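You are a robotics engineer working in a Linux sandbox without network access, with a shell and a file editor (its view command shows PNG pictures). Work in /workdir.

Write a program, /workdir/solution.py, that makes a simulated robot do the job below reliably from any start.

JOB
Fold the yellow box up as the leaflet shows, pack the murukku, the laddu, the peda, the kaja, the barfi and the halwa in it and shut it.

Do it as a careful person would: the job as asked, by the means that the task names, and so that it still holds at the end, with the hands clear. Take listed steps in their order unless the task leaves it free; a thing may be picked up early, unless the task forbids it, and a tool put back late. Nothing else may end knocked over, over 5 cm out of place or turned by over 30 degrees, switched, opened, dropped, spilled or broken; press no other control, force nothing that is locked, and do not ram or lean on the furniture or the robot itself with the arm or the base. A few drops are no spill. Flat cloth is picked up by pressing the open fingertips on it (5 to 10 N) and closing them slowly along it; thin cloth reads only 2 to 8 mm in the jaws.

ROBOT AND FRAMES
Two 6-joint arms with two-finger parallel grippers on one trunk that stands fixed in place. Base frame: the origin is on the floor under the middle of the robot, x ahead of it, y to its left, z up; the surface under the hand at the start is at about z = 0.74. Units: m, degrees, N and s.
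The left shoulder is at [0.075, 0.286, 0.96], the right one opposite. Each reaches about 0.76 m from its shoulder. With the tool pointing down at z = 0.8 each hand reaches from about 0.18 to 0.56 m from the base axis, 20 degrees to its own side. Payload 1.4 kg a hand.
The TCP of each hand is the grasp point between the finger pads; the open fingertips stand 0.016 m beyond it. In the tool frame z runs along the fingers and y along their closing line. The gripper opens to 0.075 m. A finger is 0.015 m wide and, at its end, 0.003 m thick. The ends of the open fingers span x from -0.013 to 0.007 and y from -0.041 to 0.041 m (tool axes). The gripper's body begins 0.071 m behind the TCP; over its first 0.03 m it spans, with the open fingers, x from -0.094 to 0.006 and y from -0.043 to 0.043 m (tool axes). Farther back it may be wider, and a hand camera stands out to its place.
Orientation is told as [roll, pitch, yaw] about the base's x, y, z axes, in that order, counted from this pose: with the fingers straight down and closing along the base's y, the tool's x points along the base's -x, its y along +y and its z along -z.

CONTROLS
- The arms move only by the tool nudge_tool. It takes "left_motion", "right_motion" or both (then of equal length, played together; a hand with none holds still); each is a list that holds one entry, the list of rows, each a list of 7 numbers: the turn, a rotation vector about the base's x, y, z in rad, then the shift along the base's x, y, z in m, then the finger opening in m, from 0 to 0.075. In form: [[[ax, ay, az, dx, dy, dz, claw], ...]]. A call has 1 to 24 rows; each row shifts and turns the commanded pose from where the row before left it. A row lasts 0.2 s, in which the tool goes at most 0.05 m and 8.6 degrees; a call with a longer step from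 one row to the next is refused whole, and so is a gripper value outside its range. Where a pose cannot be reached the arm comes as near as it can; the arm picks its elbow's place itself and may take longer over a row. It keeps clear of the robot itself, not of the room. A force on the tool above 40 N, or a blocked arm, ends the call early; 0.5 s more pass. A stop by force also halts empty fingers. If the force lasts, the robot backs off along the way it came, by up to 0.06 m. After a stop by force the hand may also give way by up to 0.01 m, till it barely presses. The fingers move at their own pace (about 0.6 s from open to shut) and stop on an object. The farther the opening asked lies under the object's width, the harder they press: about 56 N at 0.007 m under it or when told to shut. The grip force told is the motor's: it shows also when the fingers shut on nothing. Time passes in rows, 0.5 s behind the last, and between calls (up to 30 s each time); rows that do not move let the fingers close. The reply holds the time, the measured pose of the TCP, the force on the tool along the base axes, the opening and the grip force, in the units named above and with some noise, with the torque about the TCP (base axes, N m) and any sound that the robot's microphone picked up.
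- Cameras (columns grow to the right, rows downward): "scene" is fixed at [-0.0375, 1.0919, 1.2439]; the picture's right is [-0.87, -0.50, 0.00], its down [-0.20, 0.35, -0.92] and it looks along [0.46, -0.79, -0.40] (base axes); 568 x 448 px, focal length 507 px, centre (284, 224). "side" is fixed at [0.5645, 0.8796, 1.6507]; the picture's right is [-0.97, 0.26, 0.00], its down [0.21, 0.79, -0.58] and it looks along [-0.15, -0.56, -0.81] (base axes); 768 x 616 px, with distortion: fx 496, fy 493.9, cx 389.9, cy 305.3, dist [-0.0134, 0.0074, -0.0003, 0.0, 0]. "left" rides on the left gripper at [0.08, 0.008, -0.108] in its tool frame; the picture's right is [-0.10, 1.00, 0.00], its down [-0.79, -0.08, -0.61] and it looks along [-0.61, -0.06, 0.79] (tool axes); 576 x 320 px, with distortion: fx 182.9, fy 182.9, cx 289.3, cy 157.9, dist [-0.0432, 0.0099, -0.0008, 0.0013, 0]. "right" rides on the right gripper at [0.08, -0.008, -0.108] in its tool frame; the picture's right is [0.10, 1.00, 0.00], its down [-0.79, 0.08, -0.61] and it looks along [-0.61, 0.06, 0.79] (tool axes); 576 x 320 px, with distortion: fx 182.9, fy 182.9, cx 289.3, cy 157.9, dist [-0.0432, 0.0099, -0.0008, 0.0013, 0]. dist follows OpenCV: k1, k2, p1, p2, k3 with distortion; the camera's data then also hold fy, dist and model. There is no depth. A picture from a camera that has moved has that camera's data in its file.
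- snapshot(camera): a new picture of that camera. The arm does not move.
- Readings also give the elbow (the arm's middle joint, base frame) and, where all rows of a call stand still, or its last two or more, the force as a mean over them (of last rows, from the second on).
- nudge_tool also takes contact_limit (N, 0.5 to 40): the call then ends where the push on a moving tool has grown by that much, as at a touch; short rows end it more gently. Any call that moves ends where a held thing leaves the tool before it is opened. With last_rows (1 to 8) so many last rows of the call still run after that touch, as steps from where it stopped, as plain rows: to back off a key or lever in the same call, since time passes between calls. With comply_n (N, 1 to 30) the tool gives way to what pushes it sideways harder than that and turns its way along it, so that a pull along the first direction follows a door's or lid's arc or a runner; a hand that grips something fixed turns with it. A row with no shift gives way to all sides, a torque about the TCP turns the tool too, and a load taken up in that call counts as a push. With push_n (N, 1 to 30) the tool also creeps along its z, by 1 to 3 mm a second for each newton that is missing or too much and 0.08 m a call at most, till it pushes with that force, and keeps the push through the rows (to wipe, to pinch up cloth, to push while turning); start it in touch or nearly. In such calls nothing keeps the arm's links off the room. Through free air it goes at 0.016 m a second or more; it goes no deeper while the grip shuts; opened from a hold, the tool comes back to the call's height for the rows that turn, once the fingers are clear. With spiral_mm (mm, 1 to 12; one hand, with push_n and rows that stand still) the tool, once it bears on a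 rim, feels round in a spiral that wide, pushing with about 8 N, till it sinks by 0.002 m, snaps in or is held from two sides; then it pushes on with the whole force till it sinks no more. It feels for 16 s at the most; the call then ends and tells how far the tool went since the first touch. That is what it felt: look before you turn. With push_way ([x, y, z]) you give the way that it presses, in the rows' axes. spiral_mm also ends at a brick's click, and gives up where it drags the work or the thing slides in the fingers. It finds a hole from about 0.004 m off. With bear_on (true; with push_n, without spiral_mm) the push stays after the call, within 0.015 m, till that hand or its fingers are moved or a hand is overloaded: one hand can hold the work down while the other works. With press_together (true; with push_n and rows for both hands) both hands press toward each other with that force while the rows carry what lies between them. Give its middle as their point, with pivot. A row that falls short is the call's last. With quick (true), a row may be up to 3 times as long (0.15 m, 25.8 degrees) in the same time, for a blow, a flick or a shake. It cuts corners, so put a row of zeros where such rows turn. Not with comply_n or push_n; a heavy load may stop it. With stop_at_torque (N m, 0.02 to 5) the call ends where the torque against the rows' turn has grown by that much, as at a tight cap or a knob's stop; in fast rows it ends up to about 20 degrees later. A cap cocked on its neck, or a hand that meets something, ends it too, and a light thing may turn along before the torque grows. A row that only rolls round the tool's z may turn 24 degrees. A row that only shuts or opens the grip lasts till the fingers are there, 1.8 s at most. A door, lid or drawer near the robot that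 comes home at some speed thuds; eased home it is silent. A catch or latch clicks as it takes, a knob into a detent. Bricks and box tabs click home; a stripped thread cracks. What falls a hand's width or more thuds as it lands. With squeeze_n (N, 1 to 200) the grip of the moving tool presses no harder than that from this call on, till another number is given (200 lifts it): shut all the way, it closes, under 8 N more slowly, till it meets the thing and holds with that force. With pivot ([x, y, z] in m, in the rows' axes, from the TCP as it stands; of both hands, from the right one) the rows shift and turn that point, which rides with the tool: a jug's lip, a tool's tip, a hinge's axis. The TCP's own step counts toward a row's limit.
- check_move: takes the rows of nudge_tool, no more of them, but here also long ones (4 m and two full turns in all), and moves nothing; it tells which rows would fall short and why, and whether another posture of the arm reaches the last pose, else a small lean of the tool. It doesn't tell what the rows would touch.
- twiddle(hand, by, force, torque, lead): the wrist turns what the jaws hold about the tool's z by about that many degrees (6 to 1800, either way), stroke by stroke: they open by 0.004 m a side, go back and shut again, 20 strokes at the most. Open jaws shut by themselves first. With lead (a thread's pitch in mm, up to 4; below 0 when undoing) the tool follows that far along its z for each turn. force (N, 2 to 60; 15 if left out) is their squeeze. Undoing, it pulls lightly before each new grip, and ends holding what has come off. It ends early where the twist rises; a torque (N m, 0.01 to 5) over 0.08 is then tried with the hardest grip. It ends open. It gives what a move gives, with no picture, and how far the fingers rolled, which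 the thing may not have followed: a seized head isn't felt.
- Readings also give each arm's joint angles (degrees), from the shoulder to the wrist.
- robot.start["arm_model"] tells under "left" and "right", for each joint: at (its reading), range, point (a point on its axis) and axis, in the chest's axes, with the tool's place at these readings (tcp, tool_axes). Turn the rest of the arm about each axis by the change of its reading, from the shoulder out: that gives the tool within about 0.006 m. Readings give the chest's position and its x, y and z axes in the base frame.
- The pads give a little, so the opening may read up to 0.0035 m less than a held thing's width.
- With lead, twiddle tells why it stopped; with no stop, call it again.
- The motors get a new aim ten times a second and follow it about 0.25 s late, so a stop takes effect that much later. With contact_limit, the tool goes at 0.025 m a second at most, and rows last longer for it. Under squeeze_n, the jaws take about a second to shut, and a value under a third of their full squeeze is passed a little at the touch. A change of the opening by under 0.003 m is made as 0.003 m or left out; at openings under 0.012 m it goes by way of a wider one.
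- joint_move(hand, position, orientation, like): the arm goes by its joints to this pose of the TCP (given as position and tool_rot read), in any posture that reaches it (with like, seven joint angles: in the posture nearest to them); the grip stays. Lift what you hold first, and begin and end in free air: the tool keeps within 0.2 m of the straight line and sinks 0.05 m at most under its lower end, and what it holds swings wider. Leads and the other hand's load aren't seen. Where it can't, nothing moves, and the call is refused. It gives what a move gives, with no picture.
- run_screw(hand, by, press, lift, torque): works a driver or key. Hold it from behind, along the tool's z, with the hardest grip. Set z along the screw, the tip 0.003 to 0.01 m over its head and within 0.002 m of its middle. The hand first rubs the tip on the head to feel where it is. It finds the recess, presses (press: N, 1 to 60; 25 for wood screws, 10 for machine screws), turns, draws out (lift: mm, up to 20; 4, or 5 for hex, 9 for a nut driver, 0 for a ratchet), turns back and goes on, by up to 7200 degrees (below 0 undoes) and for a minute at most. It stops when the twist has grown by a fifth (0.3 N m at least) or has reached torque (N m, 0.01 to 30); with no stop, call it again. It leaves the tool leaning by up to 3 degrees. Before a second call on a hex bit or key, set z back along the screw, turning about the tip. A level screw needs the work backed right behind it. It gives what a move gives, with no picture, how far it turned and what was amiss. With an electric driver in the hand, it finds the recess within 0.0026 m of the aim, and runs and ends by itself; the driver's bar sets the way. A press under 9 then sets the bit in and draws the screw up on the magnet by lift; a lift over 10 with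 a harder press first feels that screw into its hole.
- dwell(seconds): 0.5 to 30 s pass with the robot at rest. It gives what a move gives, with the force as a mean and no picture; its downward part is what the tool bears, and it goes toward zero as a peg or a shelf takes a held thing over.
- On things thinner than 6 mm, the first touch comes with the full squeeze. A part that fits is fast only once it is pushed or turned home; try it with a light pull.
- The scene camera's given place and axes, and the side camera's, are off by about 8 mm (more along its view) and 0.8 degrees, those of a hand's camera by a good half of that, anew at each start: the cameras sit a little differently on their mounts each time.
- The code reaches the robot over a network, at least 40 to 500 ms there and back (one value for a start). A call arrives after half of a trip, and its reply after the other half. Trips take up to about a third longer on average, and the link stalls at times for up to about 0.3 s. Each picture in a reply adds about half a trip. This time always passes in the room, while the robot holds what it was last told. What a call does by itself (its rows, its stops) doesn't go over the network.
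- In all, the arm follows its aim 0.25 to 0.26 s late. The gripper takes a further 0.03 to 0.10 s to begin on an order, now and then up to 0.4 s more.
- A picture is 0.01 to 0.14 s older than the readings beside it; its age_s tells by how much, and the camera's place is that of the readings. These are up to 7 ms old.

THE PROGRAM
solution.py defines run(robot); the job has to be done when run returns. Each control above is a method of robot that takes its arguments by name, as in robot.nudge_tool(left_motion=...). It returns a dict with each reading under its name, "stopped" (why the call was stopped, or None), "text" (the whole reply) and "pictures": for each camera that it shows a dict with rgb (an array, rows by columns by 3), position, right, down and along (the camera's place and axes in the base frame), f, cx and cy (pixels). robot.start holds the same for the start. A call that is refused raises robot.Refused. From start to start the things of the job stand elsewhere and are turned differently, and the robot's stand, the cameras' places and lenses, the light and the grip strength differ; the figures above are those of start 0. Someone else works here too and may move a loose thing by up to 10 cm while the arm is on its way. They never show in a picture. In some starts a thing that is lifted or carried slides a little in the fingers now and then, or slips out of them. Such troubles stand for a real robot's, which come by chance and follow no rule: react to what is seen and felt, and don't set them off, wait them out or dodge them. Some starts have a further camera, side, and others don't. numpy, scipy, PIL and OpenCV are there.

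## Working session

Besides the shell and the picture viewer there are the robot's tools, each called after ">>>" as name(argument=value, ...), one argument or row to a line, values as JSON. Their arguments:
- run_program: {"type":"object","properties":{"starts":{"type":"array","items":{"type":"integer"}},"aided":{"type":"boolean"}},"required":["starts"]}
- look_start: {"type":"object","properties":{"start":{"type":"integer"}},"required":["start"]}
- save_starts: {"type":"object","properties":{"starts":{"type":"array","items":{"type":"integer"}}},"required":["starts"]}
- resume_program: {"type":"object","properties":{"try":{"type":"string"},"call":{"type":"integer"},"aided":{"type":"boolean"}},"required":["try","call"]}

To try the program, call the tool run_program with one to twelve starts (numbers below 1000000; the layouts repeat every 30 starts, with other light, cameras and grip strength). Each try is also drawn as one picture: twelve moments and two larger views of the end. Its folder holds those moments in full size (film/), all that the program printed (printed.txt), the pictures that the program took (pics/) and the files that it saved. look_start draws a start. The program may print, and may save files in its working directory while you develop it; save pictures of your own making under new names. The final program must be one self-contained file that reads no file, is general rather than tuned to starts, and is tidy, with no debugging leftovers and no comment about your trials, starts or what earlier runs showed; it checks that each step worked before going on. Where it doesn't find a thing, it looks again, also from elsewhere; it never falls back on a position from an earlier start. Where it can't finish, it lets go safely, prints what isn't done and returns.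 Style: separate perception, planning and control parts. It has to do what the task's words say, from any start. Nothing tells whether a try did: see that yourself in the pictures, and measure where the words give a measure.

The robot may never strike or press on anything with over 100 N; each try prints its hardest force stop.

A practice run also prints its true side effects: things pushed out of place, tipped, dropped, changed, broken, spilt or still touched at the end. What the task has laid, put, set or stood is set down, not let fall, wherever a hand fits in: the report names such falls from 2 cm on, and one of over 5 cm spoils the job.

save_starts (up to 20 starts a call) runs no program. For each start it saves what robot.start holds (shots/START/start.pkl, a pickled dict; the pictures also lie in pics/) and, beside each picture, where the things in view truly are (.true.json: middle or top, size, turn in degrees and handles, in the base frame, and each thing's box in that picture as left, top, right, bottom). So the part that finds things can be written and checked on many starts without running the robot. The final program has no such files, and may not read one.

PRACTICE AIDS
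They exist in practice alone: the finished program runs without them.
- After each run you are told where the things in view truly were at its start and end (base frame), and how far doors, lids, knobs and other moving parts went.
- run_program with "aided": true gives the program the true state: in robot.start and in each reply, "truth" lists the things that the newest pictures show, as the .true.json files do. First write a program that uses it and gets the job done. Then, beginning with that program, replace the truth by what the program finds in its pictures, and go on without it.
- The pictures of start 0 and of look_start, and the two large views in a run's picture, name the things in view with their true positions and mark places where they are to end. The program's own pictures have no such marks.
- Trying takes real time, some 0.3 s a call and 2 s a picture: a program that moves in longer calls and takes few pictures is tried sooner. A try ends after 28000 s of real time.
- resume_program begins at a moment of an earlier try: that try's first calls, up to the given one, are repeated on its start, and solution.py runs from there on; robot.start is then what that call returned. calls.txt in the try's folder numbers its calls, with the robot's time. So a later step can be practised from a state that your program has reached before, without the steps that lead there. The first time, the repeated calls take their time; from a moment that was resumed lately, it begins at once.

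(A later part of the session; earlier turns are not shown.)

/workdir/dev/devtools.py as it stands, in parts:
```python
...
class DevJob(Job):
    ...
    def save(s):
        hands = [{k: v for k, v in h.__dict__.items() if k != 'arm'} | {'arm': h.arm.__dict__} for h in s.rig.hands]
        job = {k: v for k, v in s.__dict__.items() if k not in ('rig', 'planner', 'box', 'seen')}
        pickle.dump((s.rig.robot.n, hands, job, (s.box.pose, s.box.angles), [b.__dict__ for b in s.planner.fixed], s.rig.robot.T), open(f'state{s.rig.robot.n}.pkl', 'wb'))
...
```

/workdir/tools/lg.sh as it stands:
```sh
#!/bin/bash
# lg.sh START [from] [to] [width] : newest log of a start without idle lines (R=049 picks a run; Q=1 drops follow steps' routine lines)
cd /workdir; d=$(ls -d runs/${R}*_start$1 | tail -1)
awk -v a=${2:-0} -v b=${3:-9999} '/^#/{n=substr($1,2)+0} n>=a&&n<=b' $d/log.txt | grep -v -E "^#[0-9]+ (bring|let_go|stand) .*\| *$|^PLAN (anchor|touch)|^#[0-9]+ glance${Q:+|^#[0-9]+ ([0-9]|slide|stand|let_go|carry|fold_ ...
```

```bash
cd /workdir; cat src/e_job.py
```

```text
# ======================================================================== the job

FIRST_LOOKS = [(0.32, 10.0), (0.29, -15.0), (0.34, 30.0), (0.3, 0.0)]      # x and yaw of both hands
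# Wishes for the left hand's view (the right one mirrors it): lean ahead, lean to the left, yaw and distance.
CALIBRATION = [(5, -10, -40, 0.3), (0, 0, -85, 0.24), (25, -25, -30, 0.26), (30, 0, 20, 0.3),
               (5, -25, 60, 0.25), (0, 0, 10, 0.34), (0, 15, -20, 0.22), (15, -5, -55, 0.21)]
OUTLOOKS = [(10, -12, -45, 0.28), (0, -5, -20, 0.33), (10, -25, -75, 0.3)]
# The poses that the box should have before it's worked on differ in how far ahead it lies.
NEAREST, NEAR, MIDDLE, FAR, FARTHEST = 0.34, 0.365, 0.42, 0.45, 0.468
LOWERED = {"back wall": 80.0, "lid": 52.0}


def spread(spans):
    """A doubt: all the ways in which some hinges may stand, each within its span of angles."""
    return dict(zip(spans, grid(*(np.arange(*span) for span in spans.values()))))


def about(box, names, span, step):
    return spread({name: (box.angles[name] - span, box.angles[name] + span + 1.0, step) for name in names})


def both(hinge, *span):
    return [spread({hand + hinge: span}) for hand in HANDS]


def front_doubt():
    """The front wall is latched, or it has sprung back from somewhere on its way."""
    stages = [(0, 0), (15, 0), (30, 2), (45, 4), (50, 15), (52, 32), (55, 50)]
    rows = [[Box.LATCHED[name] for name in FRONT]] + [(wall, *stage) for wall in range(5, 66, 4) for stage in stages]
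    return dict(zip(FRONT, np.transpose(rows)))


def lid_doubts():
    """The lid is down with its flap tucked in, or anywhere with its flap out. Each wing is inside the box or not."""
    totals = np.r_[182.0:166.0:-3.0, 176.0:18.0:-3.0]
    wall, wing = np.interp(totals, (19.0, 55.0, 95.0, 135.0), (5.0, 37.0, 65.0, 89.5)), np.where(totals > 135.0, 89.0, 56.0)
    flap = np.r_[[92.0] * 6, np.interp(totals[6:], (173.0, 176.0), (63.0, 45.0))]
    return ([{"back wall": wall, "lid": totals - wall, "tuck flap": flap, "left wing": wing, "right wing": wing}]
            + [{hand + " wing": (89.0, 56.0, 40.0, 20.0, 0.0)} for hand in HANDS])


class Job:
    """Takes the steps in their order, looks after each and repeats what did not work."""

    def __init__(self, rig):
        self.rig, self.planner = rig, Planner(rig.hands)
        self.box = self.tray = None
        self.doubts = []                    # how hinges may have changed since the last look
        self.loose, self.packed = {}, {}    # poses of sweets, in the base frame and in the box's
        self.lifted = set()                 # the sweets that have been in a hand
        self.bends = {}                     # how far hinges have been overbent
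        self.wary = True

    def steps(self):
        """For each step: its name, what does it, and the least angles that show it done."""
        steps = [("raise the " + name, functools.partial(self.raise_side, name), {name: 88.5}) for name in ("right side", "left side")]
        for name in ("right front ear", "left front ear", "right back ear", "left back ear"):
            steps.append(("fold the " + name, functools.partial(self.fold_ear, name), {name: 81.5}))
        return steps + [
            ("roll the front wall over", self.close_front, {"front wall": 84.0, "inner wall": 85.0}),
            ("raise the back wall", self.lift_lid, {"back wall": 28.0, "lid": 9.0}),
            ("fold the wings", self.crease_wings, {"left wing": 42.0, "right wing": 42.0}),
            ("fold the tuck flap", self.crease_tuck, {"tuck flap": 50.0}),
            ("pack the sweets", self.pack, None),
            ("lower the lid", self.lower_lid, LOWERED),
            ("tuck the flap in", self.tuck_in, {"lid": 76.0, "tuck flap": 85.0}),
            ("press the lid home", self.press_home, None)]

    def reached(self, goal, slack=0.0):
        return all(self.box.angles[name] > least - slack for name, least in goal.items())

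    def achieve(self, act, goal):
        if goal is None:
            return act()
        for failures, slack in enumerate((0.0, 0.0, 1.0, 3.0, 4.0, 5.0, 5.0)):
            if self.reached(goal, slack):
                return
            self.attempt(act, failures)
            self.look()
        if not self.reached(goal, 5.0):
            raise Failure("it did not work, though tried again and again")

    def attempt(self, act, failures):
        """Tells whether the act ran through. The more often it has failed, the more its plans are varied."""
        for hand in self.rig.hands:
            hand.variety = np.interp(failures, (0, 1, 5), (0.0, 0.1, 1.0))
        try:
            act()
            return True
        except Failure as failure:
            print("Trying again:", failure)
            self.rig.retreat()
            return False

    # ---- looking

    def take_views(self, targets, wish):
        for hand in self.rig.hands:
            hand.grip = 0.0
        self.rig.bring(self.planner.views(self.box, targets, wish), self.planner.blocks(self.box))
        return self.rig.views()

    def survey(self):
        """Find the blank, the tray and the leaflet, and calibrate the arms."""
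        views = self.rig.views(self.rig.robot.start)
        for x, yaw in FIRST_LOOKS:
            for hand in self.rig.hands:
                hand.grip = 0.0
            self.rig.bring({hand: shift(x, 0.08 + 0.16 * hand.side, 0.96) @ leaning(5.0, 0.0, yaw) for hand in self.rig.hands}, [])
            views += self.rig.views()
            self.box, share = fit_blank(views, search_blank(views))
            note('first', len(views), round(share, 2), fmt(xyw(self.box.pose)))  # DEV
            if share > 0.6:
                self.planner.furnish(leaflet=find_leaflet(views, self.box))
                if self.calibrate():
                    return
            views = []
            for hand in self.rig.hands:
                hand.arm.errors = Arm.ERROR_MEAN
        raise Failure("the blank and the tray were not found")

    def calibrate(self):
        """Look at the blank from all round. Tells whether the pictures agree with each other and show the tray."""
        views = []
        for wish in CALIBRATION:
            with contextlib.suppress(Failure):
                views += self.take_views(apply(self.box.pose, [(0.0, 0.08, 0.0), (0.0, -0.1, 0.0)]), wish)
        if len(views) < 10:
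            return False
        self.box, share = fit_blank(views, search_box(views, self.box, Box.moved_by(("floor",)), 0.2))
        self.tray = find_tray(views)
        note('survey', len(views), round(share, 2), fmt(xyw(self.box.pose)))  # DEV
        if share < 0.85 or self.tray is None:
            return False
        self.planner.furnish(self.tray, find_leaflet(views, self.box))
        return True

    def look(self):
        """Find the box anew, with the hinges that are in doubt. If it fits poorly, doubt more of them and look from elsewhere."""
        points = self.box.edges(Box.moved_by([name for doubt in self.doubts for name in doubt] or ["floor"]))[0]
        target = (self.box.pose[:3, 3] + points.mean(0)) / 2
        best, top, tray = None, 0.55, None
        for wish in OUTLOOKS:
            with contextlib.suppress(Failure):
                views = self.take_views([target, target], wish)
                found, share = find_box(views, self.box, self.doubts)
                self.judge(views, found)  # DEV
                if share > top:
                    best, top, tray = found, share, find_tray(views)
            if top > 0.75:
                break
            settled = {"left side", "right side"}.union(self.box.held(), *self.doubts)
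            self.doubts = self.doubts + [about(self.box, [name], 40, 4) for name, angle in self.box.angles.items() if abs(angle) > 8.0 and name not in settled]
        if best is None:
            raise Failure("the box was not found")
        self.box, self.doubts = best, []
        if tray is not None and norm((tray - self.tray)[:3, 3]) > 0.03:
            self.tray = tray
            self.planner.furnish(tray)

    def look_for_sweets(self):
        """Find every sweet that isn't known to be in the box, and check on those that are."""
        box, tray, views = self.box.pose[:3, 3], self.tray[:3, 3], []
        for targets, wish in (([box, tray - 0.05 * X], (0, 0, 0, 0.27)), ([box, tray + 0.06 * X], (10, 0, -20, 0.3)),
                              ([box, (box + tray) / 2], (0, -10, -60, 0.3)), ([(box + tray) / 2, tray], (10, 0, 20, 0.33))):
            with contextlib.suppress(Failure):
                views += self.take_views(targets, wish)
            found = gather_sweets(views, self.box, self.tray, self.sweets(), self.lifted)
            self.judge_sweets(found)  # DEV
            sure = {name for name, (doubt, _) in found.items() if doubt < 2.3}
            if len(sure | set(self.packed)) == len(SWEETS) and len(views) > 2:
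                break
        self.loose = {}
        for name in sure | set(found) - set(self.packed):
            self.packed.pop(name, None)
            if self.box.holds(found[name][1]):
                self.packed[name] = inverse(self.box.pose) @ found[name][1]
            else:
                self.loose[name] = found[name][1]

    def sweets(self):
        return self.loose | {name: self.box.pose @ pose for name, pose in self.packed.items()}

    def check_box(self, views):
        """Make sure that the box has not been moved, unless it has just been looked for because of that."""
        self.wary = not (self.wary and box_has_moved(views, self.box))
        self.judge_glance(views)  # DEV
        if not self.wary:
            raise Failure("the box is not where it was")

    # ---- getting ready

    def approach(self, goals, grips=(0.0, 0.0)):
        for hand, grip in zip(goals, grips):
            hand.grip = grip
        self.rig.bring({hand: hand.parked() for hand in self.rig.hands} | goals, self.planner.blocks(self.box))
        self.check_box([self.rig.view(hand) for hand in goals])

    def hover(self, plan, height=0.06):
        self.approach({hand: shift(z=height) @ path[0] for hand, path in plan.items()})

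    def move_box(self, target):
        plan = self.planner.move(self.box, target)
        if self.box.braced():
            self.hover(plan, 0.04)
            self.doubts = both(" side", 76, 104, 3)
            carry(self.rig, self.box, target, plan)
        else:
            self.hover(plan)
            slide(self.rig, self.box, target, plan)
        self.box = self.box.at(target)

    def choose_place(self, poses, planning, *details):
        """The first of these poses that the box can be brought to and for which the step can be planned, and that plan."""
        def plan_at(pose):
            plan = planning(self.box.at(pose), *details)
            if pose is not self.box.pose:
                self.planner.move(self.box, pose)
            return plan

        return first_plan(poses, plan_at)

    def station(self, x, planning, *details, reluctance=1.8):
        """Have the box lie about this far ahead, at a pose for which the step can be planned, and give that plan."""
        tried = []
        for moves in range(1, 7):
            poses = [pose for pose in self.planner.places(self.box, x, reluctance * moves)
                     if pose is self.box.pose or not any(np.allclose(pose, other, atol=0.006) for other in tried)]
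            pose, plan = self.choose_place(poses, planning, *details)
            if pose is self.box.pose:
                return plan
            self.move_box(pose)
            self.look()
            tried += [pose] * np.allclose(pose[:2, 3], self.box.pose[:2, 3], atol=0.012)
        raise Failure("the box does not come to lie where the hands have room")

    def overbend(self, name, first, rest):
        """How far to bend a hinge for it to come to this rest, going by where it came to rest the last time."""
        short = rest - self.box.angles[name]
        self.bends[name] = min(self.bends.get(name, first) + (short < 25.0) * np.clip(short / 0.6, 0.0, 10.0), first + 16.0)
        return self.bends[name]

    # ---- the steps

    def raise_side(self, name):
        far_left = name == "right side" and self.planner.tray_edge[1].max() > 0.04
        plan = self.station(NEAR - 0.018 * far_left, self.planner.raise_side, name)
        self.hover(plan, 0.06 + 0.04 * (self.box.angles[name] > 30.0))
        ears = [name.replace("side", end) for end in ("front ear", "back ear")]
        bend = self.overbend(name, 156.0, 92.0)
        box, self.box = self.box, self.box.folded({name: 92.0})
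        self.doubts = [spread({name: (0, 110, 3)})] + [spread({ear: (-52, 20, 4)}) for ear in ears]
        raise_side(self.rig, box, name, bend, plan)

    def fold_ear(self, name):
        last = self.overbend(name, 162.0, 85.0)
        plan = self.station(MIDDLE if "front" in name else NEAR, self.planner.fold_ear, name, last)
        self.hover(plan)
        box, self.box = self.box, self.box.folded({name: sprung(last)})
        self.doubts = [spread({Box.PARENT[name]: (66, 112, 3)}), spread({name: (-50, 130, 3)})]
        fold_ear(self.rig, box, name, last, plan)

    def mend_ears(self, end):
        for name in (f"{hand} {end} ear" for hand in HANDS):
            self.achieve(functools.partial(self.fold_ear, name), {name: 79.0})

    def close_front(self):
        self.mend_ears("front")
        if self.box.angles["front wall"] < 12.0:
            plan = self.station(FARTHEST, self.planner.tip_over, reluctance=1.0)
            self.approach({hand: path[0] @ shift(z=-0.06) for hand, path in plan.items()}, [0.034])
            self.box = self.box.folded({"front wall": 21.0})
            self.doubts = [spread({"front wall": (0, 50, 2)}), *both(" side", 70, 104, 3), *both(" front ear", 45, 112, 3)]
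            tip_over(self.rig, plan)
            self.look()
        if not self.reached({"front wall": 12.0, "left front ear": 74.0, "right front ear": 74.0}):
            raise Failure("the front wall still lies flat, or an ear has come undone")
        if not self.reached({"left side": 89.0, "right side": 89.0}):
            self.move_box(self.choose_place(self.planner.places(self.box, FAR, -20.0), self.planner.roll_front)[0])
            self.look()
        plan = self.station(FAR, self.planner.roll_front)
        self.hover(plan)
        self.doubts, self.rig.clicks = [front_doubt(), *both(" back ear", 60, 110, 3)], 0
        try:
            roll_front(self.rig, self.box, plan)
        finally:
            if self.rig.clicks > 1:
                self.box, self.doubts = self.box.folded(Box.LATCHED), self.doubts[1:]

    def lift_lid(self):
        self.mend_ears("back")
        target, plan = first_plan(self.planner.places(self.box, NEAR, 0.0), functools.partial(self.planner.lift_lid, self.box))
        _, helper = plan
        self.approach({helper: plan[helper][0] @ shift(z=-0.06)}, [0.04])
        box, self.box = self.box.at(target), self.box.at(target).folded({"back wall": 40.0, "lid": 17.0})
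        self.doubts = [spread({"back wall": (0, 70, 3), "lid": (0, 60, 5)}), *both(" back ear", 60, 110, 3)]
        lift_lid(self.rig, box, plan, self.planner.blocks(box.at(tilted(target, 17.0))))

    def crease_wings(self):
        plan = self.station(NEAREST, self.planner.crease_wings)
        self.approach({hand: path[0] for hand, path in plan.items()}, [BITE[0], BITE[0]])
        self.box = self.box.folded({"left wing": 56.0, "right wing": 56.0})
        self.doubts = [about(self.box, ("back wall", "lid"), 9, 3)] + both(" wing", 0, 100, 5)
        bite(self.rig, plan)

    def crease_tuck(self):
        plan = self.station(NEAREST, self.planner.crease_tuck, reluctance=3.0)
        self.approach({hand: path[0] for hand, path in plan.items()}, [BITE[0], 0.04])
        self.box = self.box.folded({"tuck flap": 65.0})
        self.doubts = [about(self.box, ("back wall", "lid"), 9, 3), spread({"tuck flap": (0, 110, 5)})]
        crease_tuck(self.rig, plan)

    def pack(self):
        self.look_for_sweets()
        failures = 0
        for _ in range(6 * len(SWEETS)):
            if len(self.packed) < len(SWEETS) and failures < 7:
                failures = 0 if self.attempt(self.pack_next, failures) else failures + 1
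                if failures or not self.loose:
                    self.look()
                    self.look_for_sweets()
        if len(self.packed) < len(SWEETS):
            raise Failure("not in the box: " + ", ".join(name for name in SWEETS if name not in self.packed))

    def pack_next(self):
        rig, name = self.rig, next(name for name in SWEETS if name not in self.packed)
        if name not in self.loose:
            raise Failure(f"the {name} was not found")
        (hand, path), = self.station(NEAREST, self.planner.pack, self.loose, self.packed, reluctance=4.0).items()
        hand.grip = min(SWEETS[name][0] + 0.026, WIDE)
        rig.bring({rig.other(hand): rig.other(hand).parked(), hand: path[0]}, self.planner.blocks(self.box))
        found = find_sweets(rig.view(hand), self.box, self.tray, self.sweets())
        self.judge_sweets({n: found[n] for n in found if n == name})  # DEV
        if name not in found or norm((found[name][1] - self.loose[name])[:3, 3]) > 0.035:
            raise Failure(f"the {name} is not where it was")
        move = correction(name, self.loose[name], found[name][1])
        if move is None:
            self.loose[name] = found[name][1]
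            return
        take = move @ path[:3]
        pick(rig, hand, take)
        if not hand.holding():
            raise Failure(f"the fingers have missed the {name}")
        self.lifted.add(name)
        try:
            card = [block.grown(0.018) for block in panel_blocks(self.box)] + [Block(self.box.pose, [-0.1, -0.11, 0.0], [0.1, 0.11, 0.06])]
            rig.bring({hand: path[3]}, self.planner.blocks() + card, GENTLE)
            self.check_box([rig.view(hand)])
        except Failure:
            if hand.holding():
                rig.bring({hand: take[0]}, self.planner.blocks(self.box), GENTLE)
                put(rig, hand, take)
            raise
        if not hand.holding():
            raise Failure(f"the {name} is not in the fingers")
        put(rig, hand, path[3:])
        self.packed[name] = inverse(self.box.pose) @ path[5] @ inverse(path[2]) @ self.loose.pop(name)

    def lower_lid(self):
        plan = self.station(NEAREST, self.planner.lower_lid, reluctance=3.0)
        self.hover(plan, 0.04)
        box, self.box = self.box, self.box.folded({"back wall": 89.0, "lid": 68.0, "left wing": 89.0, "right wing": 89.0})
        self.doubts = lid_doubts()
        lower_lid(self.rig, box, plan)

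    def tuck_in(self):
        self.achieve(self.lower_lid, LOWERED)
        plan = self.station(NEAREST, self.planner.tuck_in, reluctance=4.0)
        (worker, path), (helper, stops) = plan.items()
        self.approach({worker: path[0], helper: shift(z=0.06) @ stops[0]}, [0.036, 0.0])
        self.box = self.box.folded({"lid": 90.0, "tuck flap": 90.0})
        self.doubts = lid_doubts()
        tuck_in(self.rig, self.box, plan)

    def press_lid(self):
        plan = self.station(NEAREST, self.planner.press_lid, reluctance=20.0)
        self.hover(plan)
        press_lid(self.rig, plan)

    def press_home(self):
        for failures in range(4):
            pressed = self.attempt(self.press_lid, failures)
            self.doubts = lid_doubts()
            self.look()
            if pressed and self.reached({"lid": 87.0, "tuck flap": 80.0, "left wing": 80.0, "right wing": 80.0}):
                return
        raise Failure("the lid does not stay shut")


def run(robot):
    job = Job(Rig(robot))
    steps = [("find the things", job.survey, None)] + job.steps()
    for number, (_, act, goal) in enumerate(steps):
        try:
            job.achieve(act, goal)
        except Exception as failure:    # whatever has gone wrong, the hands are to let go
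            print(f"Not done: {', '.join(task for task, _, _ in steps[number:])} ({failure}).")
            with contextlib.suppress(robot.Refused):
                job.rig.retreat()
            break
    else:
        print("The box is folded, packed and shut.")
    with contextlib.suppress(Failure, robot.Refused):
        job.rig.bring({hand: hand.parked() for hand in job.rig.hands}, job.planner.blocks(job.box))
```

```bash
cd /workdir; cat src/c_plan.py
```

```text
# ======================================================================== planning

DICE = np.random.default_rng(0)


class Failure(Exception):
    """A step did not work."""


class Hitch(Failure):
    """A move ended early but gently: something slid between the fingers, or a pose was not quite in reach."""


class Blocked(Failure):
    """The arm stayed too far behind its command and has stopped pushing."""


class Block:
    """An obstacle: the space between two corners in some frame."""

    def __init__(self, pose, low, high):
        self.half = (np.array(high) - low) / 2
        self.into = inverse(pose @ shift(*(low + self.half)))

    def grown(self, by):
        return Block(inverse(self.into), -self.half - by, self.half + by)

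    def gaps(self, balls):
        beyond = np.abs(apply(self.into, balls[..., :3])) - self.half
        return norm(np.maximum(beyond, 0.0)) + np.minimum(beyond.max(-1), 0.0) - balls[..., 3]


def panel_block(box, name):
    return Block(box.frame(name), [*Box.OUTLINE[name].min(0), -CARD / 2], [*Box.OUTLINE[name].max(0), CARD / 2])


def panel_blocks(box, without=()):
    return [panel_block(box, name) for name in Box.PANELS if name not in without and box.corners(name)[..., 2].max() > TABLE_Z + 0.01]


def side_blocks(box, margin):
    return [panel_block(box, hand + " side").grown(margin) for hand in HANDS]


STAND = Block(np.eye(4), [-0.4, -0.6, TABLE_Z], [0.16, 0.6, 0.89])
# Balls (x, y, z, radius) that cover one finger and the rest of a hand, from the point between the fingertips.
FINGER = np.array([(0, 2, -3, 3), (-4, 3, -14, 6), (-2, 5, -30, 6), (-3, 8, -50, 8), (-22, 8, -50, 8), (-6, 10, -72, 11), (-33, 10, -72, 11),
                   (-11, 4, -22, 6), (-18, 5, -30, 6), (-25, 5, -37, 6), (-32, 6, -43, 6), (-40, 6, -50, 7), (-49, 6, -58, 7),
                   (-60, 8, -68, 9), (-73, 6, -73, 7), (-84, 4, -76, 6)]) / 1000
PALM = np.array([(x, y, -97, 14) for x in (-76, -44, -10) for y in (-29, 0, 29)]
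                + [(-44, 0, z, 31) for z in (-125, -155, -185, -215)]
                + [(-82, 0, -118, 16), (10, 0, -132, 9), (35, 0, -132, 9), (60, 0, -132, 9), (88, 0, -134, 20)]) / 1000


def gripper_balls(opening):
    finger = FINGER + np.multiply.outer(opening, [[0.0, 0.5, 0.0, 0.0]])
    return np.concatenate([finger, finger * [1, -1, 1, 1], np.broadcast_to(PALM, finger.shape[:-2] + PALM.shape)], -2)


def arm_balls(arm, q, opening, mount=np.eye(4)):
    """Balls that cover a hand and its arm."""
    pose, _, points, links = arm.chain(q)
    gripper = gripper_balls(np.broadcast_to(opening, q.shape[:-1]))
    parts = np.linspace(0.0, 1.0, 6)[:, None]
    centres = [apply(pose, gripper[..., :3]), apply(links[..., 3, :, :], arm.points[4] + [[0, 0, 0.026], [-0.04, 0, 0.026]]),
               points[..., 3:4, :] * (1 - parts) + points[..., 2:3, :] * parts,
               points[..., 2:3, :] * (1 - parts) + points[..., 1:2, :] * parts]
    centres = apply(mount, np.concatenate(centres, -2))
    radii = np.r_[FINGER[:, 3], FINGER[:, 3], PALM[:, 3], 0.037, 0.03, [0.04] * 6, [0.044] * 6]
    return np.concatenate([centres, np.broadcast_to(radii[:, None], centres.shape[:-1] + (1,))], -1)


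def ball_gaps(balls, others):
    """Distance from each ball to the nearest of the others."""
    others = others.reshape(-1, 4)
    nearest = (cdist(balls.reshape(-1, 4)[:, :3], others[:, :3]) - others[:, 3]).min(1)
    return nearest.reshape(balls.shape[:-1]) - balls[..., 3]


class Postures:
    """A batch of postures of one arm, both as it truly stands and as the robot takes it to be commanded."""

    def __init__(self, arm, q, opening=0.0, force=np.zeros(3)):
        command = q + arm.give(q, force)
        self.true = arm_balls(arm, q + arm.errors[:6] + arm.SAG * arm.load(q), opening, arm.mount(arm.errors))
        self.told = arm_balls(arm, command, opening)
        self.room = np.minimum(np.minimum(arm.room(q), arm.room(command)), np.minimum(q[..., 2] - 24.0, q[..., 1] + 60.0))

    def slack(self, blocks):
        """Free space in m round each posture. A degree to a joint's limit counts as a millimetre."""
        hand = self.told[..., :-12, :]
        own = norm(hand[..., None, :3] - self.told[..., None, -5:, :3]) - hand[..., 3:] - 0.036
        gaps = [(self.room[..., None] - 3.0) / 1000, own.min(-1), STAND.gaps(hand) - 0.016,
                STAND.gaps(self.true[..., :-12, :]), np.where(self.true[..., 3] > 0.0065, self.true[..., 2] - self.true[..., 3] - TABLE_Z, 1.0)]
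        return functools.reduce(np.minimum, [gap.min(-1) for gap in gaps + [block.gaps(self.true) for block in blocks]])

    def slack_to(self, other):
        return np.minimum(ball_gaps(self.true, other.true), ball_gaps(self.told, other.told) - 0.005).min(-1)

    def __getitem__(self, which):
        part = copy.copy(self)
        part.true, part.told, part.room = self.true[which], self.told[which], self.room[which]
        return part


def leaning(ahead=0.0, left=0.0, yaw=0.0):
    """Tool axes with the fingers pointing down, and ahead and to the left by these angles."""
    return turn(X, left) @ turn(-Y, ahead) @ turn(Z, yaw) @ DOWN


def tilted(pose, angle):
    """The box's pose when it is tilted back over the foot of its front wall."""
    return pose @ shift(-0.088) @ turn(-Y, angle) @ shift(0.088)


def merit(slack, enough=0.015):
    return np.where(slack > 0.0, np.sqrt(np.clip(slack / enough, 0.0, 1.0)), -np.inf)


def finger_corners(height):
    """The corners of the shut fingers at some height above the point between their tips."""
    x, y = grid((-1.0, 1.0), (-1.0, 1.0))
    height = np.asarray(height)[..., None] + 0.0 * x
    return np.stack([0.006 * x - 0.65 * height * (x < 0.0), y * (0.004 + 0.2 * height), -height], -1)


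def bulge(axes, way, height=0.0):
    """How far the shut fingers stand out that way from the point between their tips, at some height above it."""
    return ((np.asarray(way)[..., None, :] @ axes[..., :3, :3]) * finger_corners(height)).sum(-1).max(-1)[..., None]


class Options:
    """Ways in which a hand could do one thing: paths of poses, rated by the free space round them."""

    def __init__(self, hand, paths, costs, blocks, opening=0.0, force=np.zeros(3), keep=150):
        count = paths.shape[1]
        some = np.arange(count) if count < 20 else np.linspace(0, count - 1, 9).round().astype(int)
        q = hand.arm.solve(paths[:, some])
        reached = np.flatnonzero(hand.arm.room(q).min(1) > 3.0)
        postures = Postures(hand.arm, q[reached], np.broadcast_to(opening, count)[some], np.broadcast_to(force, (count, 3))[some])
        scores = merit(postures.slack(blocks).min(1)) - costs[reached] - hand.variety * DICE.random(len(reached))
        order = np.argsort(-scores)[:min(keep, np.isfinite(scores).sum())]
        self.hand, self.numbers, self.scores, self.postures = hand, reached[order], scores[order], postures[order]
        self.paths = paths[self.numbers]
        if os.environ.get('OPT'): print(hand.name, 'paths', len(paths), np.isfinite(costs).sum(), 'reached', len(reached), np.isfinite(costs[reached]).sum(), 'free', len(order), (postures.slack(blocks)[postures.slack(blocks).min(1).argmax()] * 1000).round() if len(reached) else q[hand.arm.room(q).min(1).argmax()][[0, -1]], file=sys.stdout)  # DEV


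def best_one(choices, task):
    """The path that rates best among these options, under its hand."""
    best = max(choices, key=lambda options: options.scores.max(initial=-np.inf))
    if not len(best.scores):
        raise Failure("no hand has room to " + task)
    note(task, best.hand.name[0], best.numbers[0], round(best.scores[0], 2))  # DEV
    return {best.hand: best.paths[0]}


def best_pair(choices, task):
    """Of pairs of options for the two hands, the two paths that go best together, each under its hand."""
    best, top = None, -np.inf
    for first, second in choices:
        for k, score in enumerate(first.scores[:25] if len(second.scores) else ()):
            if score + second.scores[0] + 1.0 <= top:
                break
            crossed = np.maximum(first.hand.side * (second.paths[:, 0, 1, 3] - first.paths[k, 0, 1, 3]), 0.0)
            totals = score + second.scores + merit(second.postures.slack_to(first.postures[k]).min(1), 0.025) - 10.0 * crossed
            if totals.max() > top:
                best, top = ((first, k), (second, totals.argmax())), totals.max()
    if best is None:
        raise Failure("the hands have no room to " + task)
    note(task, *[f'{o.hand.name[0]}{o.numbers[k]}:{o.scores[k]:.2f}' for o, k in best], f'gap {best[0][0].postures[best[0][1]].slack_to(best[1][0].postures[best[1][1]]).min() * 1000:.0f}')  # DEV
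    return {options.hand: options.paths[k] for options, k in best}


def press_poses(pose, spots):
    """Poses of shut fingers that stand on these spots of the flat card, and how awkward each is."""
    ahead, left, yaw = grid((0, 12, 22, 32, 42), (-46, -38, -27, -14, 0, 14, 27, 38, 46), (-95, -68, -48, -28, 0, 28, 48, 68, 95))
    axes = (pose @ leaning(ahead, left, yaw))[:, None]
    points = apply(pose, np.c_[spots, np.full(len(spots), CARD)])
    poses = placed(axes, points + bulge(axes, -Z) * Z).reshape(-1, 4, 4)
    return poses, 0.8 * (1.0 + poses[:, 2, 2]) + np.repeat(np.abs(yaw), len(spots)) / 2000


def pinch_poses(spots, ways):
    """In a panel's frame, poses of jaws round it: their tips at one of the spots and pointing one of the ways."""
    spot, way, flip = grid(range(len(spots)), ways, (0, 180))
    r, t = np.array(spots)[spot.astype(int)].T
    return shift(r, t) @ turn(Z, way) @ turn(Y, 90.0) @ turn(Z, 90.0 + flip)


def route(arm, start, goal, opening, blocks, other, margin):
    """Joint angles of a free way from start to goal, or None."""
    def raised(q, heights):
        return arm.solve(shift(z=heights) @ arm.pose(q))

    def slack(q):
        postures = Postures(arm, q, opening)
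        return np.minimum(postures.slack(blocks), postures.slack_to(other))

    if Postures(arm, goal, opening).slack_to(other) < margin:
        return None
    heights = grid((0.0, 0.04, 0.09, 0.15), (0.0, 0.04, 0.09, 0.15))
    corners = np.stack([raised(start, heights[0]), raised(goal, heights[1])], 1)
    detours = np.tile(corners, (8, 1, 1)) + DICE.normal(0.0, 15.0, (8 * len(corners), 1, 6))
    parts = np.linspace(0.0, 1.0, 10)[:, None]
    for vias in (corners, detours):
        ways = np.concatenate([np.broadcast_to(start, vias[:, :1].shape), vias, np.broadcast_to(goal, vias[:, :1].shape)], 1)
        q = (ways[:, :-1, None] * (1 - parts) + ways[:, 1:, None] * parts).reshape(len(ways), -1, 6)
        ends = [slack(end) - 0.003 + 0.0007 * norm(q - end) for end in (start, goal)]
        spare = (slack(q) - np.minimum(0.012, np.minimum(*ends))).min(1)
        score = np.where(spare > margin / 3 - 0.006, 10000 * np.minimum(spare, 0.002) - norm(np.diff(ways, axis=1)).sum(1), -np.inf)
        if np.isfinite(score.max()):
            return ways[score.argmax(), 1:]
    return None


def plan_moves(hands, goals, blocks):
    """Stages of free ways that take hands to their goals: together, one after the other, or with one making way first."""
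    def swept(hand, way):
        corners = np.vstack([hand.aim, way])
        return Postures(hand.arm, np.linspace(corners[:-1], corners[1:], 6).reshape(-1, 6), WIDE)

    moves = list(goals.items())
    orders = [moves, moves[::-1]]
    orders += [[(hand, hand.parked())] + order for order in orders for hand in hands if hand is not order[0][0] and not hand.holding()]
    for margin, order in itertools.product((0.015, 0.0), orders):
        at, stages = {hand: hand.aim for hand in hands}, []
        for hand, pose in order:
            other = hands[hand is hands[0]]
            way = route(hand.arm, at[hand], hand.arm.solve(pose), max(hand.grip, hand.opening), blocks,
                        Postures(other.arm, at[other], other.opening), margin)
            if way is None:
                break
            at[hand] = way[-1]
            stages.append((hand, way))
        else:
            together = len(stages) == 2 and swept(*stages[0]).slack_to(swept(*stages[1])).min() > 0.015
            return [dict(stages)] if together else [dict([stage]) for stage in stages]
    raise Failure("no free way for the hands")


note = lambda *a: None  # DEV
```

```bash
cd /workdir; R=094 tools/lg.sh 130 | grep -v "bring\|glance" | tail -70 | cut -c1-220; ls runs/094_start130/pics | tail -60 | tr '\n' ' '
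```

```text
#459 pick l 80,-182,7 e -1,0,0 F 1,1,3 g38
#460 pick l 80,-182,87 e 1,0,0 F 0,0,-1 g38
#463 put l 42,54,5 e -2,1,1 F -1,0,1 g38
#464 put l 42,54,86 e 1,1,1 F 0,0,-1 g50
PLAN pack kaja 2 [1.6 1.3 1.6]
#466 SWEETS kaj 0.9 e 2,-2,-3
#467 pick l 90,-275,10 e -1,0,0 F -1,0,3 g28
#468 pick l 90,-275,90 e 0,-1,1 F 0,-1,-1 g28
#471 put l 43,-56,8 e -2,0,1 F 1,0,1 g28
#472 put l 43,-56,89 e 0,-1,-1 F -1,0,-1 g40
PLAN pack barfi 1 [1.3 1.6]
#474 SWEETS
#474 FAIL the barfi is not where it was
#475 retreat l 171,-175,88 e 1,1,0 F -1,0,-0 g75 r -53,-571,208 e 0,0,0 F 1,-1,1
#476 retreat l 166,-154,143 e -1,-2,-1 F 0,-1,0 g75
#480 LOOK 303/313 339,192,0 e -2,-1,0 lbe=82(-6)
#484 SWEETS hal -0.8 e 6,-4,1 bar -0.8 e 6,-4,-7 ped 1.6 e 1,-1 kaj 2.3 e 1,-1,-27 lad 2.9 e -5,-4 mur 3.1 e -1,-2
#487 SWEETS hal -1.1 e 3,0,1 bar -0.8 e 6,-4,-7 ped 1.6 e 0,-1 kaj 2.3 e 1,-1,-27 lad 2.6 e 4,-4 mur 2.6 e 0,-4
PLAN pack barfi 1 [1.1 1.6]
#490 SWEETS
#490 FAIL the barfi is not where it was
#491 retreat l 176,-177,87 e 5,-3,4 F -2,1,1 g74 r -50,-571,210 e 2,-2,1 F -1,0,-2
#492 retreat l 170,-155,143 e 0,-2,-1 F 0,0,-1 g74
#496 LOOK 298/320 341,192,0 e 0,0,0 lbe=83(-5)
#500 SWEETS hal -1.0 e 6,-3,1 bar -0.7 e 5,-3,-7 ped 1.5 e 1,0 kaj 2.3 e 3,-2,-15 lad 2.7 e 4,-3
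#503 SWEETS hal -1.0 e 3,0,1 bar -0.7 e 5,-3,-7 ped 1.5 e 1,0 kaj 2.3 e 3,-2,-15 lad 2.6 e 2,-4
PLAN pack barfi 1 [1.1 1.3]
#506 SWEETS
#506 FAIL the barfi is not where it was
#507 retreat l 173,-180,91 e -2,2,0 F 4,-2,0 g75 r -55,-572,210 e 0,-1,0 F 2,-1,0
#508 retreat l 167,-158,146 e -1,-1,-1 F 0,1,-1 g75
#512 LOOK 284/302 341,192,0 e 0,0,0 lbe=83(-5) rbe=84(-5)
#516 SWEETS hal -0.9 e 7,-3,1 bar -0.7 e 6,-4,-7 ped 1.6 e 1,0 kaj 2.1 e 2,0,-3 lad 2.5 e 5,-1 mur 2.9 e -1,-2
#519 SWEETS hal -1.2 e 3,0,1 bar -0.7 e 6,-4,-7 ped 1.6 e 1,0 kaj 2.1 e 2,0,-3 lad 2.5 e 5,-1 mur 2.9 e -1,-2
PLAN pack barfi 1 [1.  1.3]
#522 SWEETS
#522 FAIL the barfi is not where it was
#523 retreat l 176,-179,89 e -2,1,-6 F 1,0,1 g75 r -53,-572,209 e -1,0,-1 F 2,0,1
#524 retreat l 170,-157,145 e 0,-1,0 F 0,0,-1 g75
#528 LOOK 271/284 341,192,0 e 0,0,0 rbe=84(-5)
#532 SWEETS bar -0.9 e 6,-6,-7 ped 2.0 e 0,-1 kaj 2.4 e 2,3,63 lad 2.8 e 0,-7 mur 3.1 e 0,-1
#536 SWEETS hal -0.9 e 3,0,1 bar -0.9 e 6,-6,-7 ped 1.8 e -1,-1 kaj 2.4 e 2,3,63 lad 2.8 e 0,-7 mur 3.1 e 0,-1
PLAN pack barfi 1 [1.1 1.4]
#539 SWEETS
#539 FAIL the barfi is not where it was
#540 retreat l 170,-182,91 e 1,1,4 F 2,-2,-1 g75 r -51,-572,211 e 1,-1,3 F 0,1,-2
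#541 retreat l 165,-160,147 e 0,-3,3 F 1,-1,-1 g75
#545 LOOK 287/300 341,192,0 e 0,0,0 rbe=84(-5)
#549 SWEETS bar -0.7 e 6,-6,-7 ped 2.0 e 1,-1 kaj 2.9 e 0,-1,-6 lad 3.0 e 0,-6 mur 3.2 e -1,-3
#552 SWEETS bar -1.2 e 3,0,-1 hal -1.1 e 4,0,-2 ped 1.4 e 1,-1 lad 2.4 e 4,-5 kaj 2.9 e 0,-1,-6 mur 3.2 e -1,-3
PLAN pack barfi 0 [0.8 0.7]
#555 SWEETS
#555 FAIL the barfi is not where it was
#556 retreat l 167,-171,90 e -1,1,1 F 3,-2,0 g75 r -51,-571,208 e -1,-1,-1 F 0,0,1
#557 retreat l 160,-149,146 e -1,-2,3 F -2,0,-1 g75
#561 LOOK 295/306 340,192,0 e -1,0,0 lbe=83(-5) rbe=84(-5)
#565 SWEETS hal -0.9 e 7,-4,1 bar -0.8 e 6,-4,-10 ped 1.5 e 1,0 kaj 2.3 e 2,0,-6 lad 3.0 e -5,-4 mur 3.8 e -2,-3
#568 SWEETS hal -1.0 e 4,0,1 bar -0.8 e 6,-4,-10 ped 1.5 e 1,0 kaj 2.3 e 2,0,-6 mur 2.3 e 0,2 lad 2.8 e 2,-4
PLAN pack barfi 1 [0.7 1. ]
#571 SWEETS
#571 FAIL the barfi is not where it was
#572 retreat l 171,-182,89 e 6,-3,1 F 2,0,1 g75 r -52,-575,210 e 0,-1,0 F -2,1,-1
#573 retreat l 167,-160,145 e -1,-2,0 F 0,0,-2 g75
#577 LOOK 263/287 343,192,0 e 2,0,0 
#581 SWEETS hal -1.2 e 6,-2,1 bar -0.8 e 4,-2,-7 ped 1.7 e 1,0 kaj 2.3 e 1,-1,-6 lad 2.5 e 3,4 mur 3.2 e -3,-1
#584 SWEETS bar -1.3 e 3,0,-1 hal -1.2 e 6,-2,1 ped 1.6 e 1,-2 kaj 2.3 e 1,-1,-6 lad 2.5 e 3,4 mur 2.8 e -1,0
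GAVE UP pack the sweets not in the box: barfi, halwa
#585 retreat l -53,27,151 e 0,0,-1 F 2,0,0 r 94,-218,154 e 1,0,0 F 0,1,0
#586 retreat l -64,37,209 e -1,0,2 F 0,0,0
#587 retreat r 84,-218,213 e 3,-4,1 F -4,-3,-1
577_left.json 577_left.png 578_right.json 578_right.png 581_left.json 581_left.png 586_left.json 586_left.png 587_right.json 587_right.png 590_left.json 590_left.png 591_right.json 591_right.png 594_left.json 594_left.png 595_right.json 595_right.png 598_left.json 598_left.png 604_left.json 604_left.png 605_right.json 605_right.png 608_left.json 608_left.png 609_right.json 609_right.png 611_left.json 611_left.png 612_right.json 612_right.png 615_left.json 615_left.png 620_left.json 620_left.png 621_right.json 621_right.png 624_left.json 624_left.png 625_right.json 625_right.png 627_left.json 627_left.png 628_right.json 628_right.png 631_left.json 631_left.png 637_left.json 637_left.png 638_right.json 638_right.png 641_left.json 641_left.png 642_right.json 642_right.png 644_left.json 644_left.png 645_right.json 645_right.png 
```

```bash
cd /workdir; sed -n '/^def halves/,$p' src/b_see.py; grep -n "SWEETS" src/a_base.py; sed -n '/^SWEETS/,/^$/p' src/a_base.py src/b_see.py
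```

```text
def halves(outline):
    """An outline cut in two at its waist, as between two things that touch; nothing if it has no waist."""
    steps = np.abs(np.subtract.outer(*[np.arange(len(outline))] * 2))
    waists = (cdist(outline, outline) + 8.0) / np.minimum(steps, len(outline) - steps).clip(1)
    first, last = sorted(np.unravel_index(waists.argmin(), waists.shape))
    return [outline[first:last + 1], np.r_[outline[last:], outline[:first + 1]]] if waists.min() < 0.47 else []


def colour_share(views, colour, cells):
    """The share of the views of each cell in which it has that colour; nan where no view shows it."""
    seen = sum(view.sample(view.seen, cells) for view in views)
    return sum(view.sample(view.coloured(colour), cells) for view in views) / np.where(seen > 0.0, seen, np.nan)


def find_tray(views):
    """The tray's pose, or None if it isn't seen whole."""
    cells = table_cells(TABLE_Z + TRAY[2] - 0.002)
    for outline in patches(colour_share(views, "tray", cells) >= 0.5, 3)[:2]:
        centre, size, angle = cv2.minAreaRect(cells[outline[:, 1], outline[:, 0], :2].astype(np.float32))
        if np.abs(np.sort(size)[::-1] - TRAY[:2]).max() < 0.016:
            return shift(*centre, TABLE_Z) @ turn(Z, wrap(angle + 90.0 * (size[0] < size[1]), 180.0))
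    return None


def find_leaflet(views, box):
    """The x and y at which the leaflet begins, to the left of the box, or None."""
    cells = table_cells(TABLE_Z)
    beside = apply(inverse(box.pose), cells)[..., 1] > 0.16
    for outline in patches(beside & (cells[..., 0] > 0.3) & (colour_share(views, "table", cells) < 0.3), 9)[:1]:
        x, y = cells[outline[:, 1], outline[:, 0], :2].T
        return x[y < y.min() + 0.2].min(), y.min()
    return None


@functools.cache
def sweet_shape(name):
    """Points on a sweet's surface, from the middle of its foot."""
    around, z = grid(np.radians(np.arange(0, 360, 15)), np.sin(np.radians(np.arange(-90, 91, 22.5))))
    x, y, (plan, profile) = np.cos(around), np.sin(around), LOOKS[name][2:]
    radius = (1.0 - np.abs(z) ** profile) ** (1 / profile) / (np.abs(x) ** plan + np.abs(y) ** plan) ** (1 / plan)
    return np.c_[radius * x, radius * y, z + 1.0] / 2 * SWEETS[name]


def fit_sweet(view, name, outline):
    """The pose at which a sweet would best fill an outline, and by how many m the two shapes differ."""
    ways = turn(Z, np.arange(0.0, 360.0, 15.0))[:, :2, 0].T
    middle = TRAY_Z + SWEETS[name][2] / 2
    centre = (outline.min(0) + outline.max(0)) / 2
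    poses = shift(*view.point(centre, middle)[:2], TRAY_Z) @ turn(Z, np.arange(-90.0, 90.0, 3.0))
    misses = (outline @ ways).max(0) - (view.pixels(apply(poses, sweet_shape(name))) @ ways).max(1)
    offsets = misses @ ways.T / 12
    misses -= offsets @ ways
    misfits = np.hypot(misses.std(1), 0.4 * misses.mean(1))
    place = view.point(centre + offsets[misfits.argmin()], middle)
    return placed(poses[misfits.argmin()], [*place[:2], TRAY_Z]), misfits.min() * norm(place - view.pose[:3, 3]) / view.focal[0]


def match_sweets(view, outline, box, known):
    """For each sweet, how doubtful it is that the outline shows it, and its pose. Known poses help to tell them apart."""
    inside = cv2.erode(cv2.fillPoly(np.zeros_like(view.seen), [outline], 1.0), np.ones((5, 5), np.uint8)) > 0.0
    if not (inside.any() and cv2.erode(view.seen, np.ones((3, 3), np.uint8))[outline[:, 1], outline[:, 0]].all()):
        return []
    tint, on_card, fits = np.median(view.tint[inside], 0), view.cover(box)[inside].mean() > 0.6, []
    for name, look in LOOKS.items():
        pose, misfit = fit_sweet(view, name, outline)
        strayed = min(norm((pose - known.get(name, pose))[:3, 3]) / 0.03, 1.5)
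        doubt = norm([misfit / 0.0015, strayed, *(tint - look[:2]) / (0.04 + 0.12 * np.abs(look[:2]))])
        fits.append((doubt if on_card == box.holds(pose) else np.inf, pose))
    return fits


def find_sweets(view, box, tray, known):
    """The sweets that a picture shows whole: how doubtful each is, and its pose."""
    outlines, fits = patches(cv2.morphologyEx(view.coloured("brown", "cream", "white", "red"), cv2.MORPH_CLOSE, np.ones((3, 3), np.uint8)), 7), []
    while outlines:
        outline = outlines.pop()
        place = view.point(outline.mean(0), TRAY_Z)
        if len(outline) < 700 and norm(place - view.pose[:3, 3]) < 0.5 and place[1] > tray[1, 3] - 0.17:
            whole = match_sweets(view, outline, box, known)
            parts = [] if any(doubt < 2.8 for doubt, _ in whole) else halves(outline)
            outlines += parts
            fits += [] if parts else whole
    doubts = np.minimum(np.reshape([doubt for doubt, _ in fits], (-1, len(LOOKS))), 4.0)
    return {list(LOOKS)[k]: fits[patch * len(LOOKS) + k] for patch, k in zip(*linear_sum_assignment(doubts)) if doubts[patch, k] < 4.0}


def gather_sweets(views, box, tray, known, lifted):
    """The least doubtful find of each sweet. Only sweets lie on the tray, whereas in the box bits of card can pass for one."""
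    finds, found = [], {}
    for view in views:
        for name, (doubt, pose) in find_sweets(view, box, tray, known).items():
            on_tray = (np.abs(inverse(tray) @ pose)[:2, 3] < TRAY[:2] / 2).all()
            if name in lifted or not box.holds(pose):
                finds.append((doubt - 1.7 * on_tray + box.holds(pose), name, pose))
    for doubt, name, pose in sorted(finds, key=lambda find: find[0]):
        if all(norm((pose - other)[:3, 3]) > 0.025 for _, other in found.values()):
            found.setdefault(name, (doubt, pose))
    return found


343:SWEETS = {"murukku": (0.050, 0.050, 0.017), "laddu": (0.037, 0.037, 0.034), "peda": (0.042, 0.042, 0.018),
SWEETS = {"murukku": (0.050, 0.050, 0.017), "laddu": (0.037, 0.037, 0.034), "peda": (0.042, 0.042, 0.018),
          "kaja": (0.038, 0.029, 0.019), "barfi": (0.040, 0.040, 0.018), "halwa": (0.044, 0.030, 0.020)}
ROUND = ("murukku", "laddu", "peda")
TRAY = np.array([0.28, 0.20, 0.014])
TRAY_Z = TABLE_Z + 0.004    # the tray's floor
```

```bash
cd /workdir; tail -3 runs/094_start130/calls.txt; grep -n "snapshot" runs/094_start130/calls.txt | tail -42 | head -14; python3 - <<'E'
from PIL import Image
ims=[Image.open(f'runs/094_start130/pics/{n}.png') for n in ('581_left','598_left','615_left','631_left')]
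W,H=ims[0].size
o=Image.new('RGB',(2*W,2*H))
for i,m in enumerate(ims): o.paste(m,((i%2)*W,(i//2)*H))
o=o.resize((int(2*W*1.4),int(2*H*1.4)))
o.save('view/a.png')
E
```

```text
587 1331.3 s nudge_tool
588 1338.2 s nudge_tool
589 1340.5 s nudge_tool
490:490 1114.4 s snapshot
495:495 1131.1 s snapshot
496:496 1131.6 s snapshot
499:499 1138.6 s snapshot
500:500 1139.1 s snapshot
502:502 1142.8 s snapshot
503:503 1143.3 s snapshot
506:506 1152.6 s snapshot
511:511 1168.7 s snapshot
512:512 1169.3 s snapshot
515:515 1176.1 s snapshot
516:516 1176.9 s snapshot
518:518 1180.5 s snapshot
519:519 1181.1 s snapshot
```

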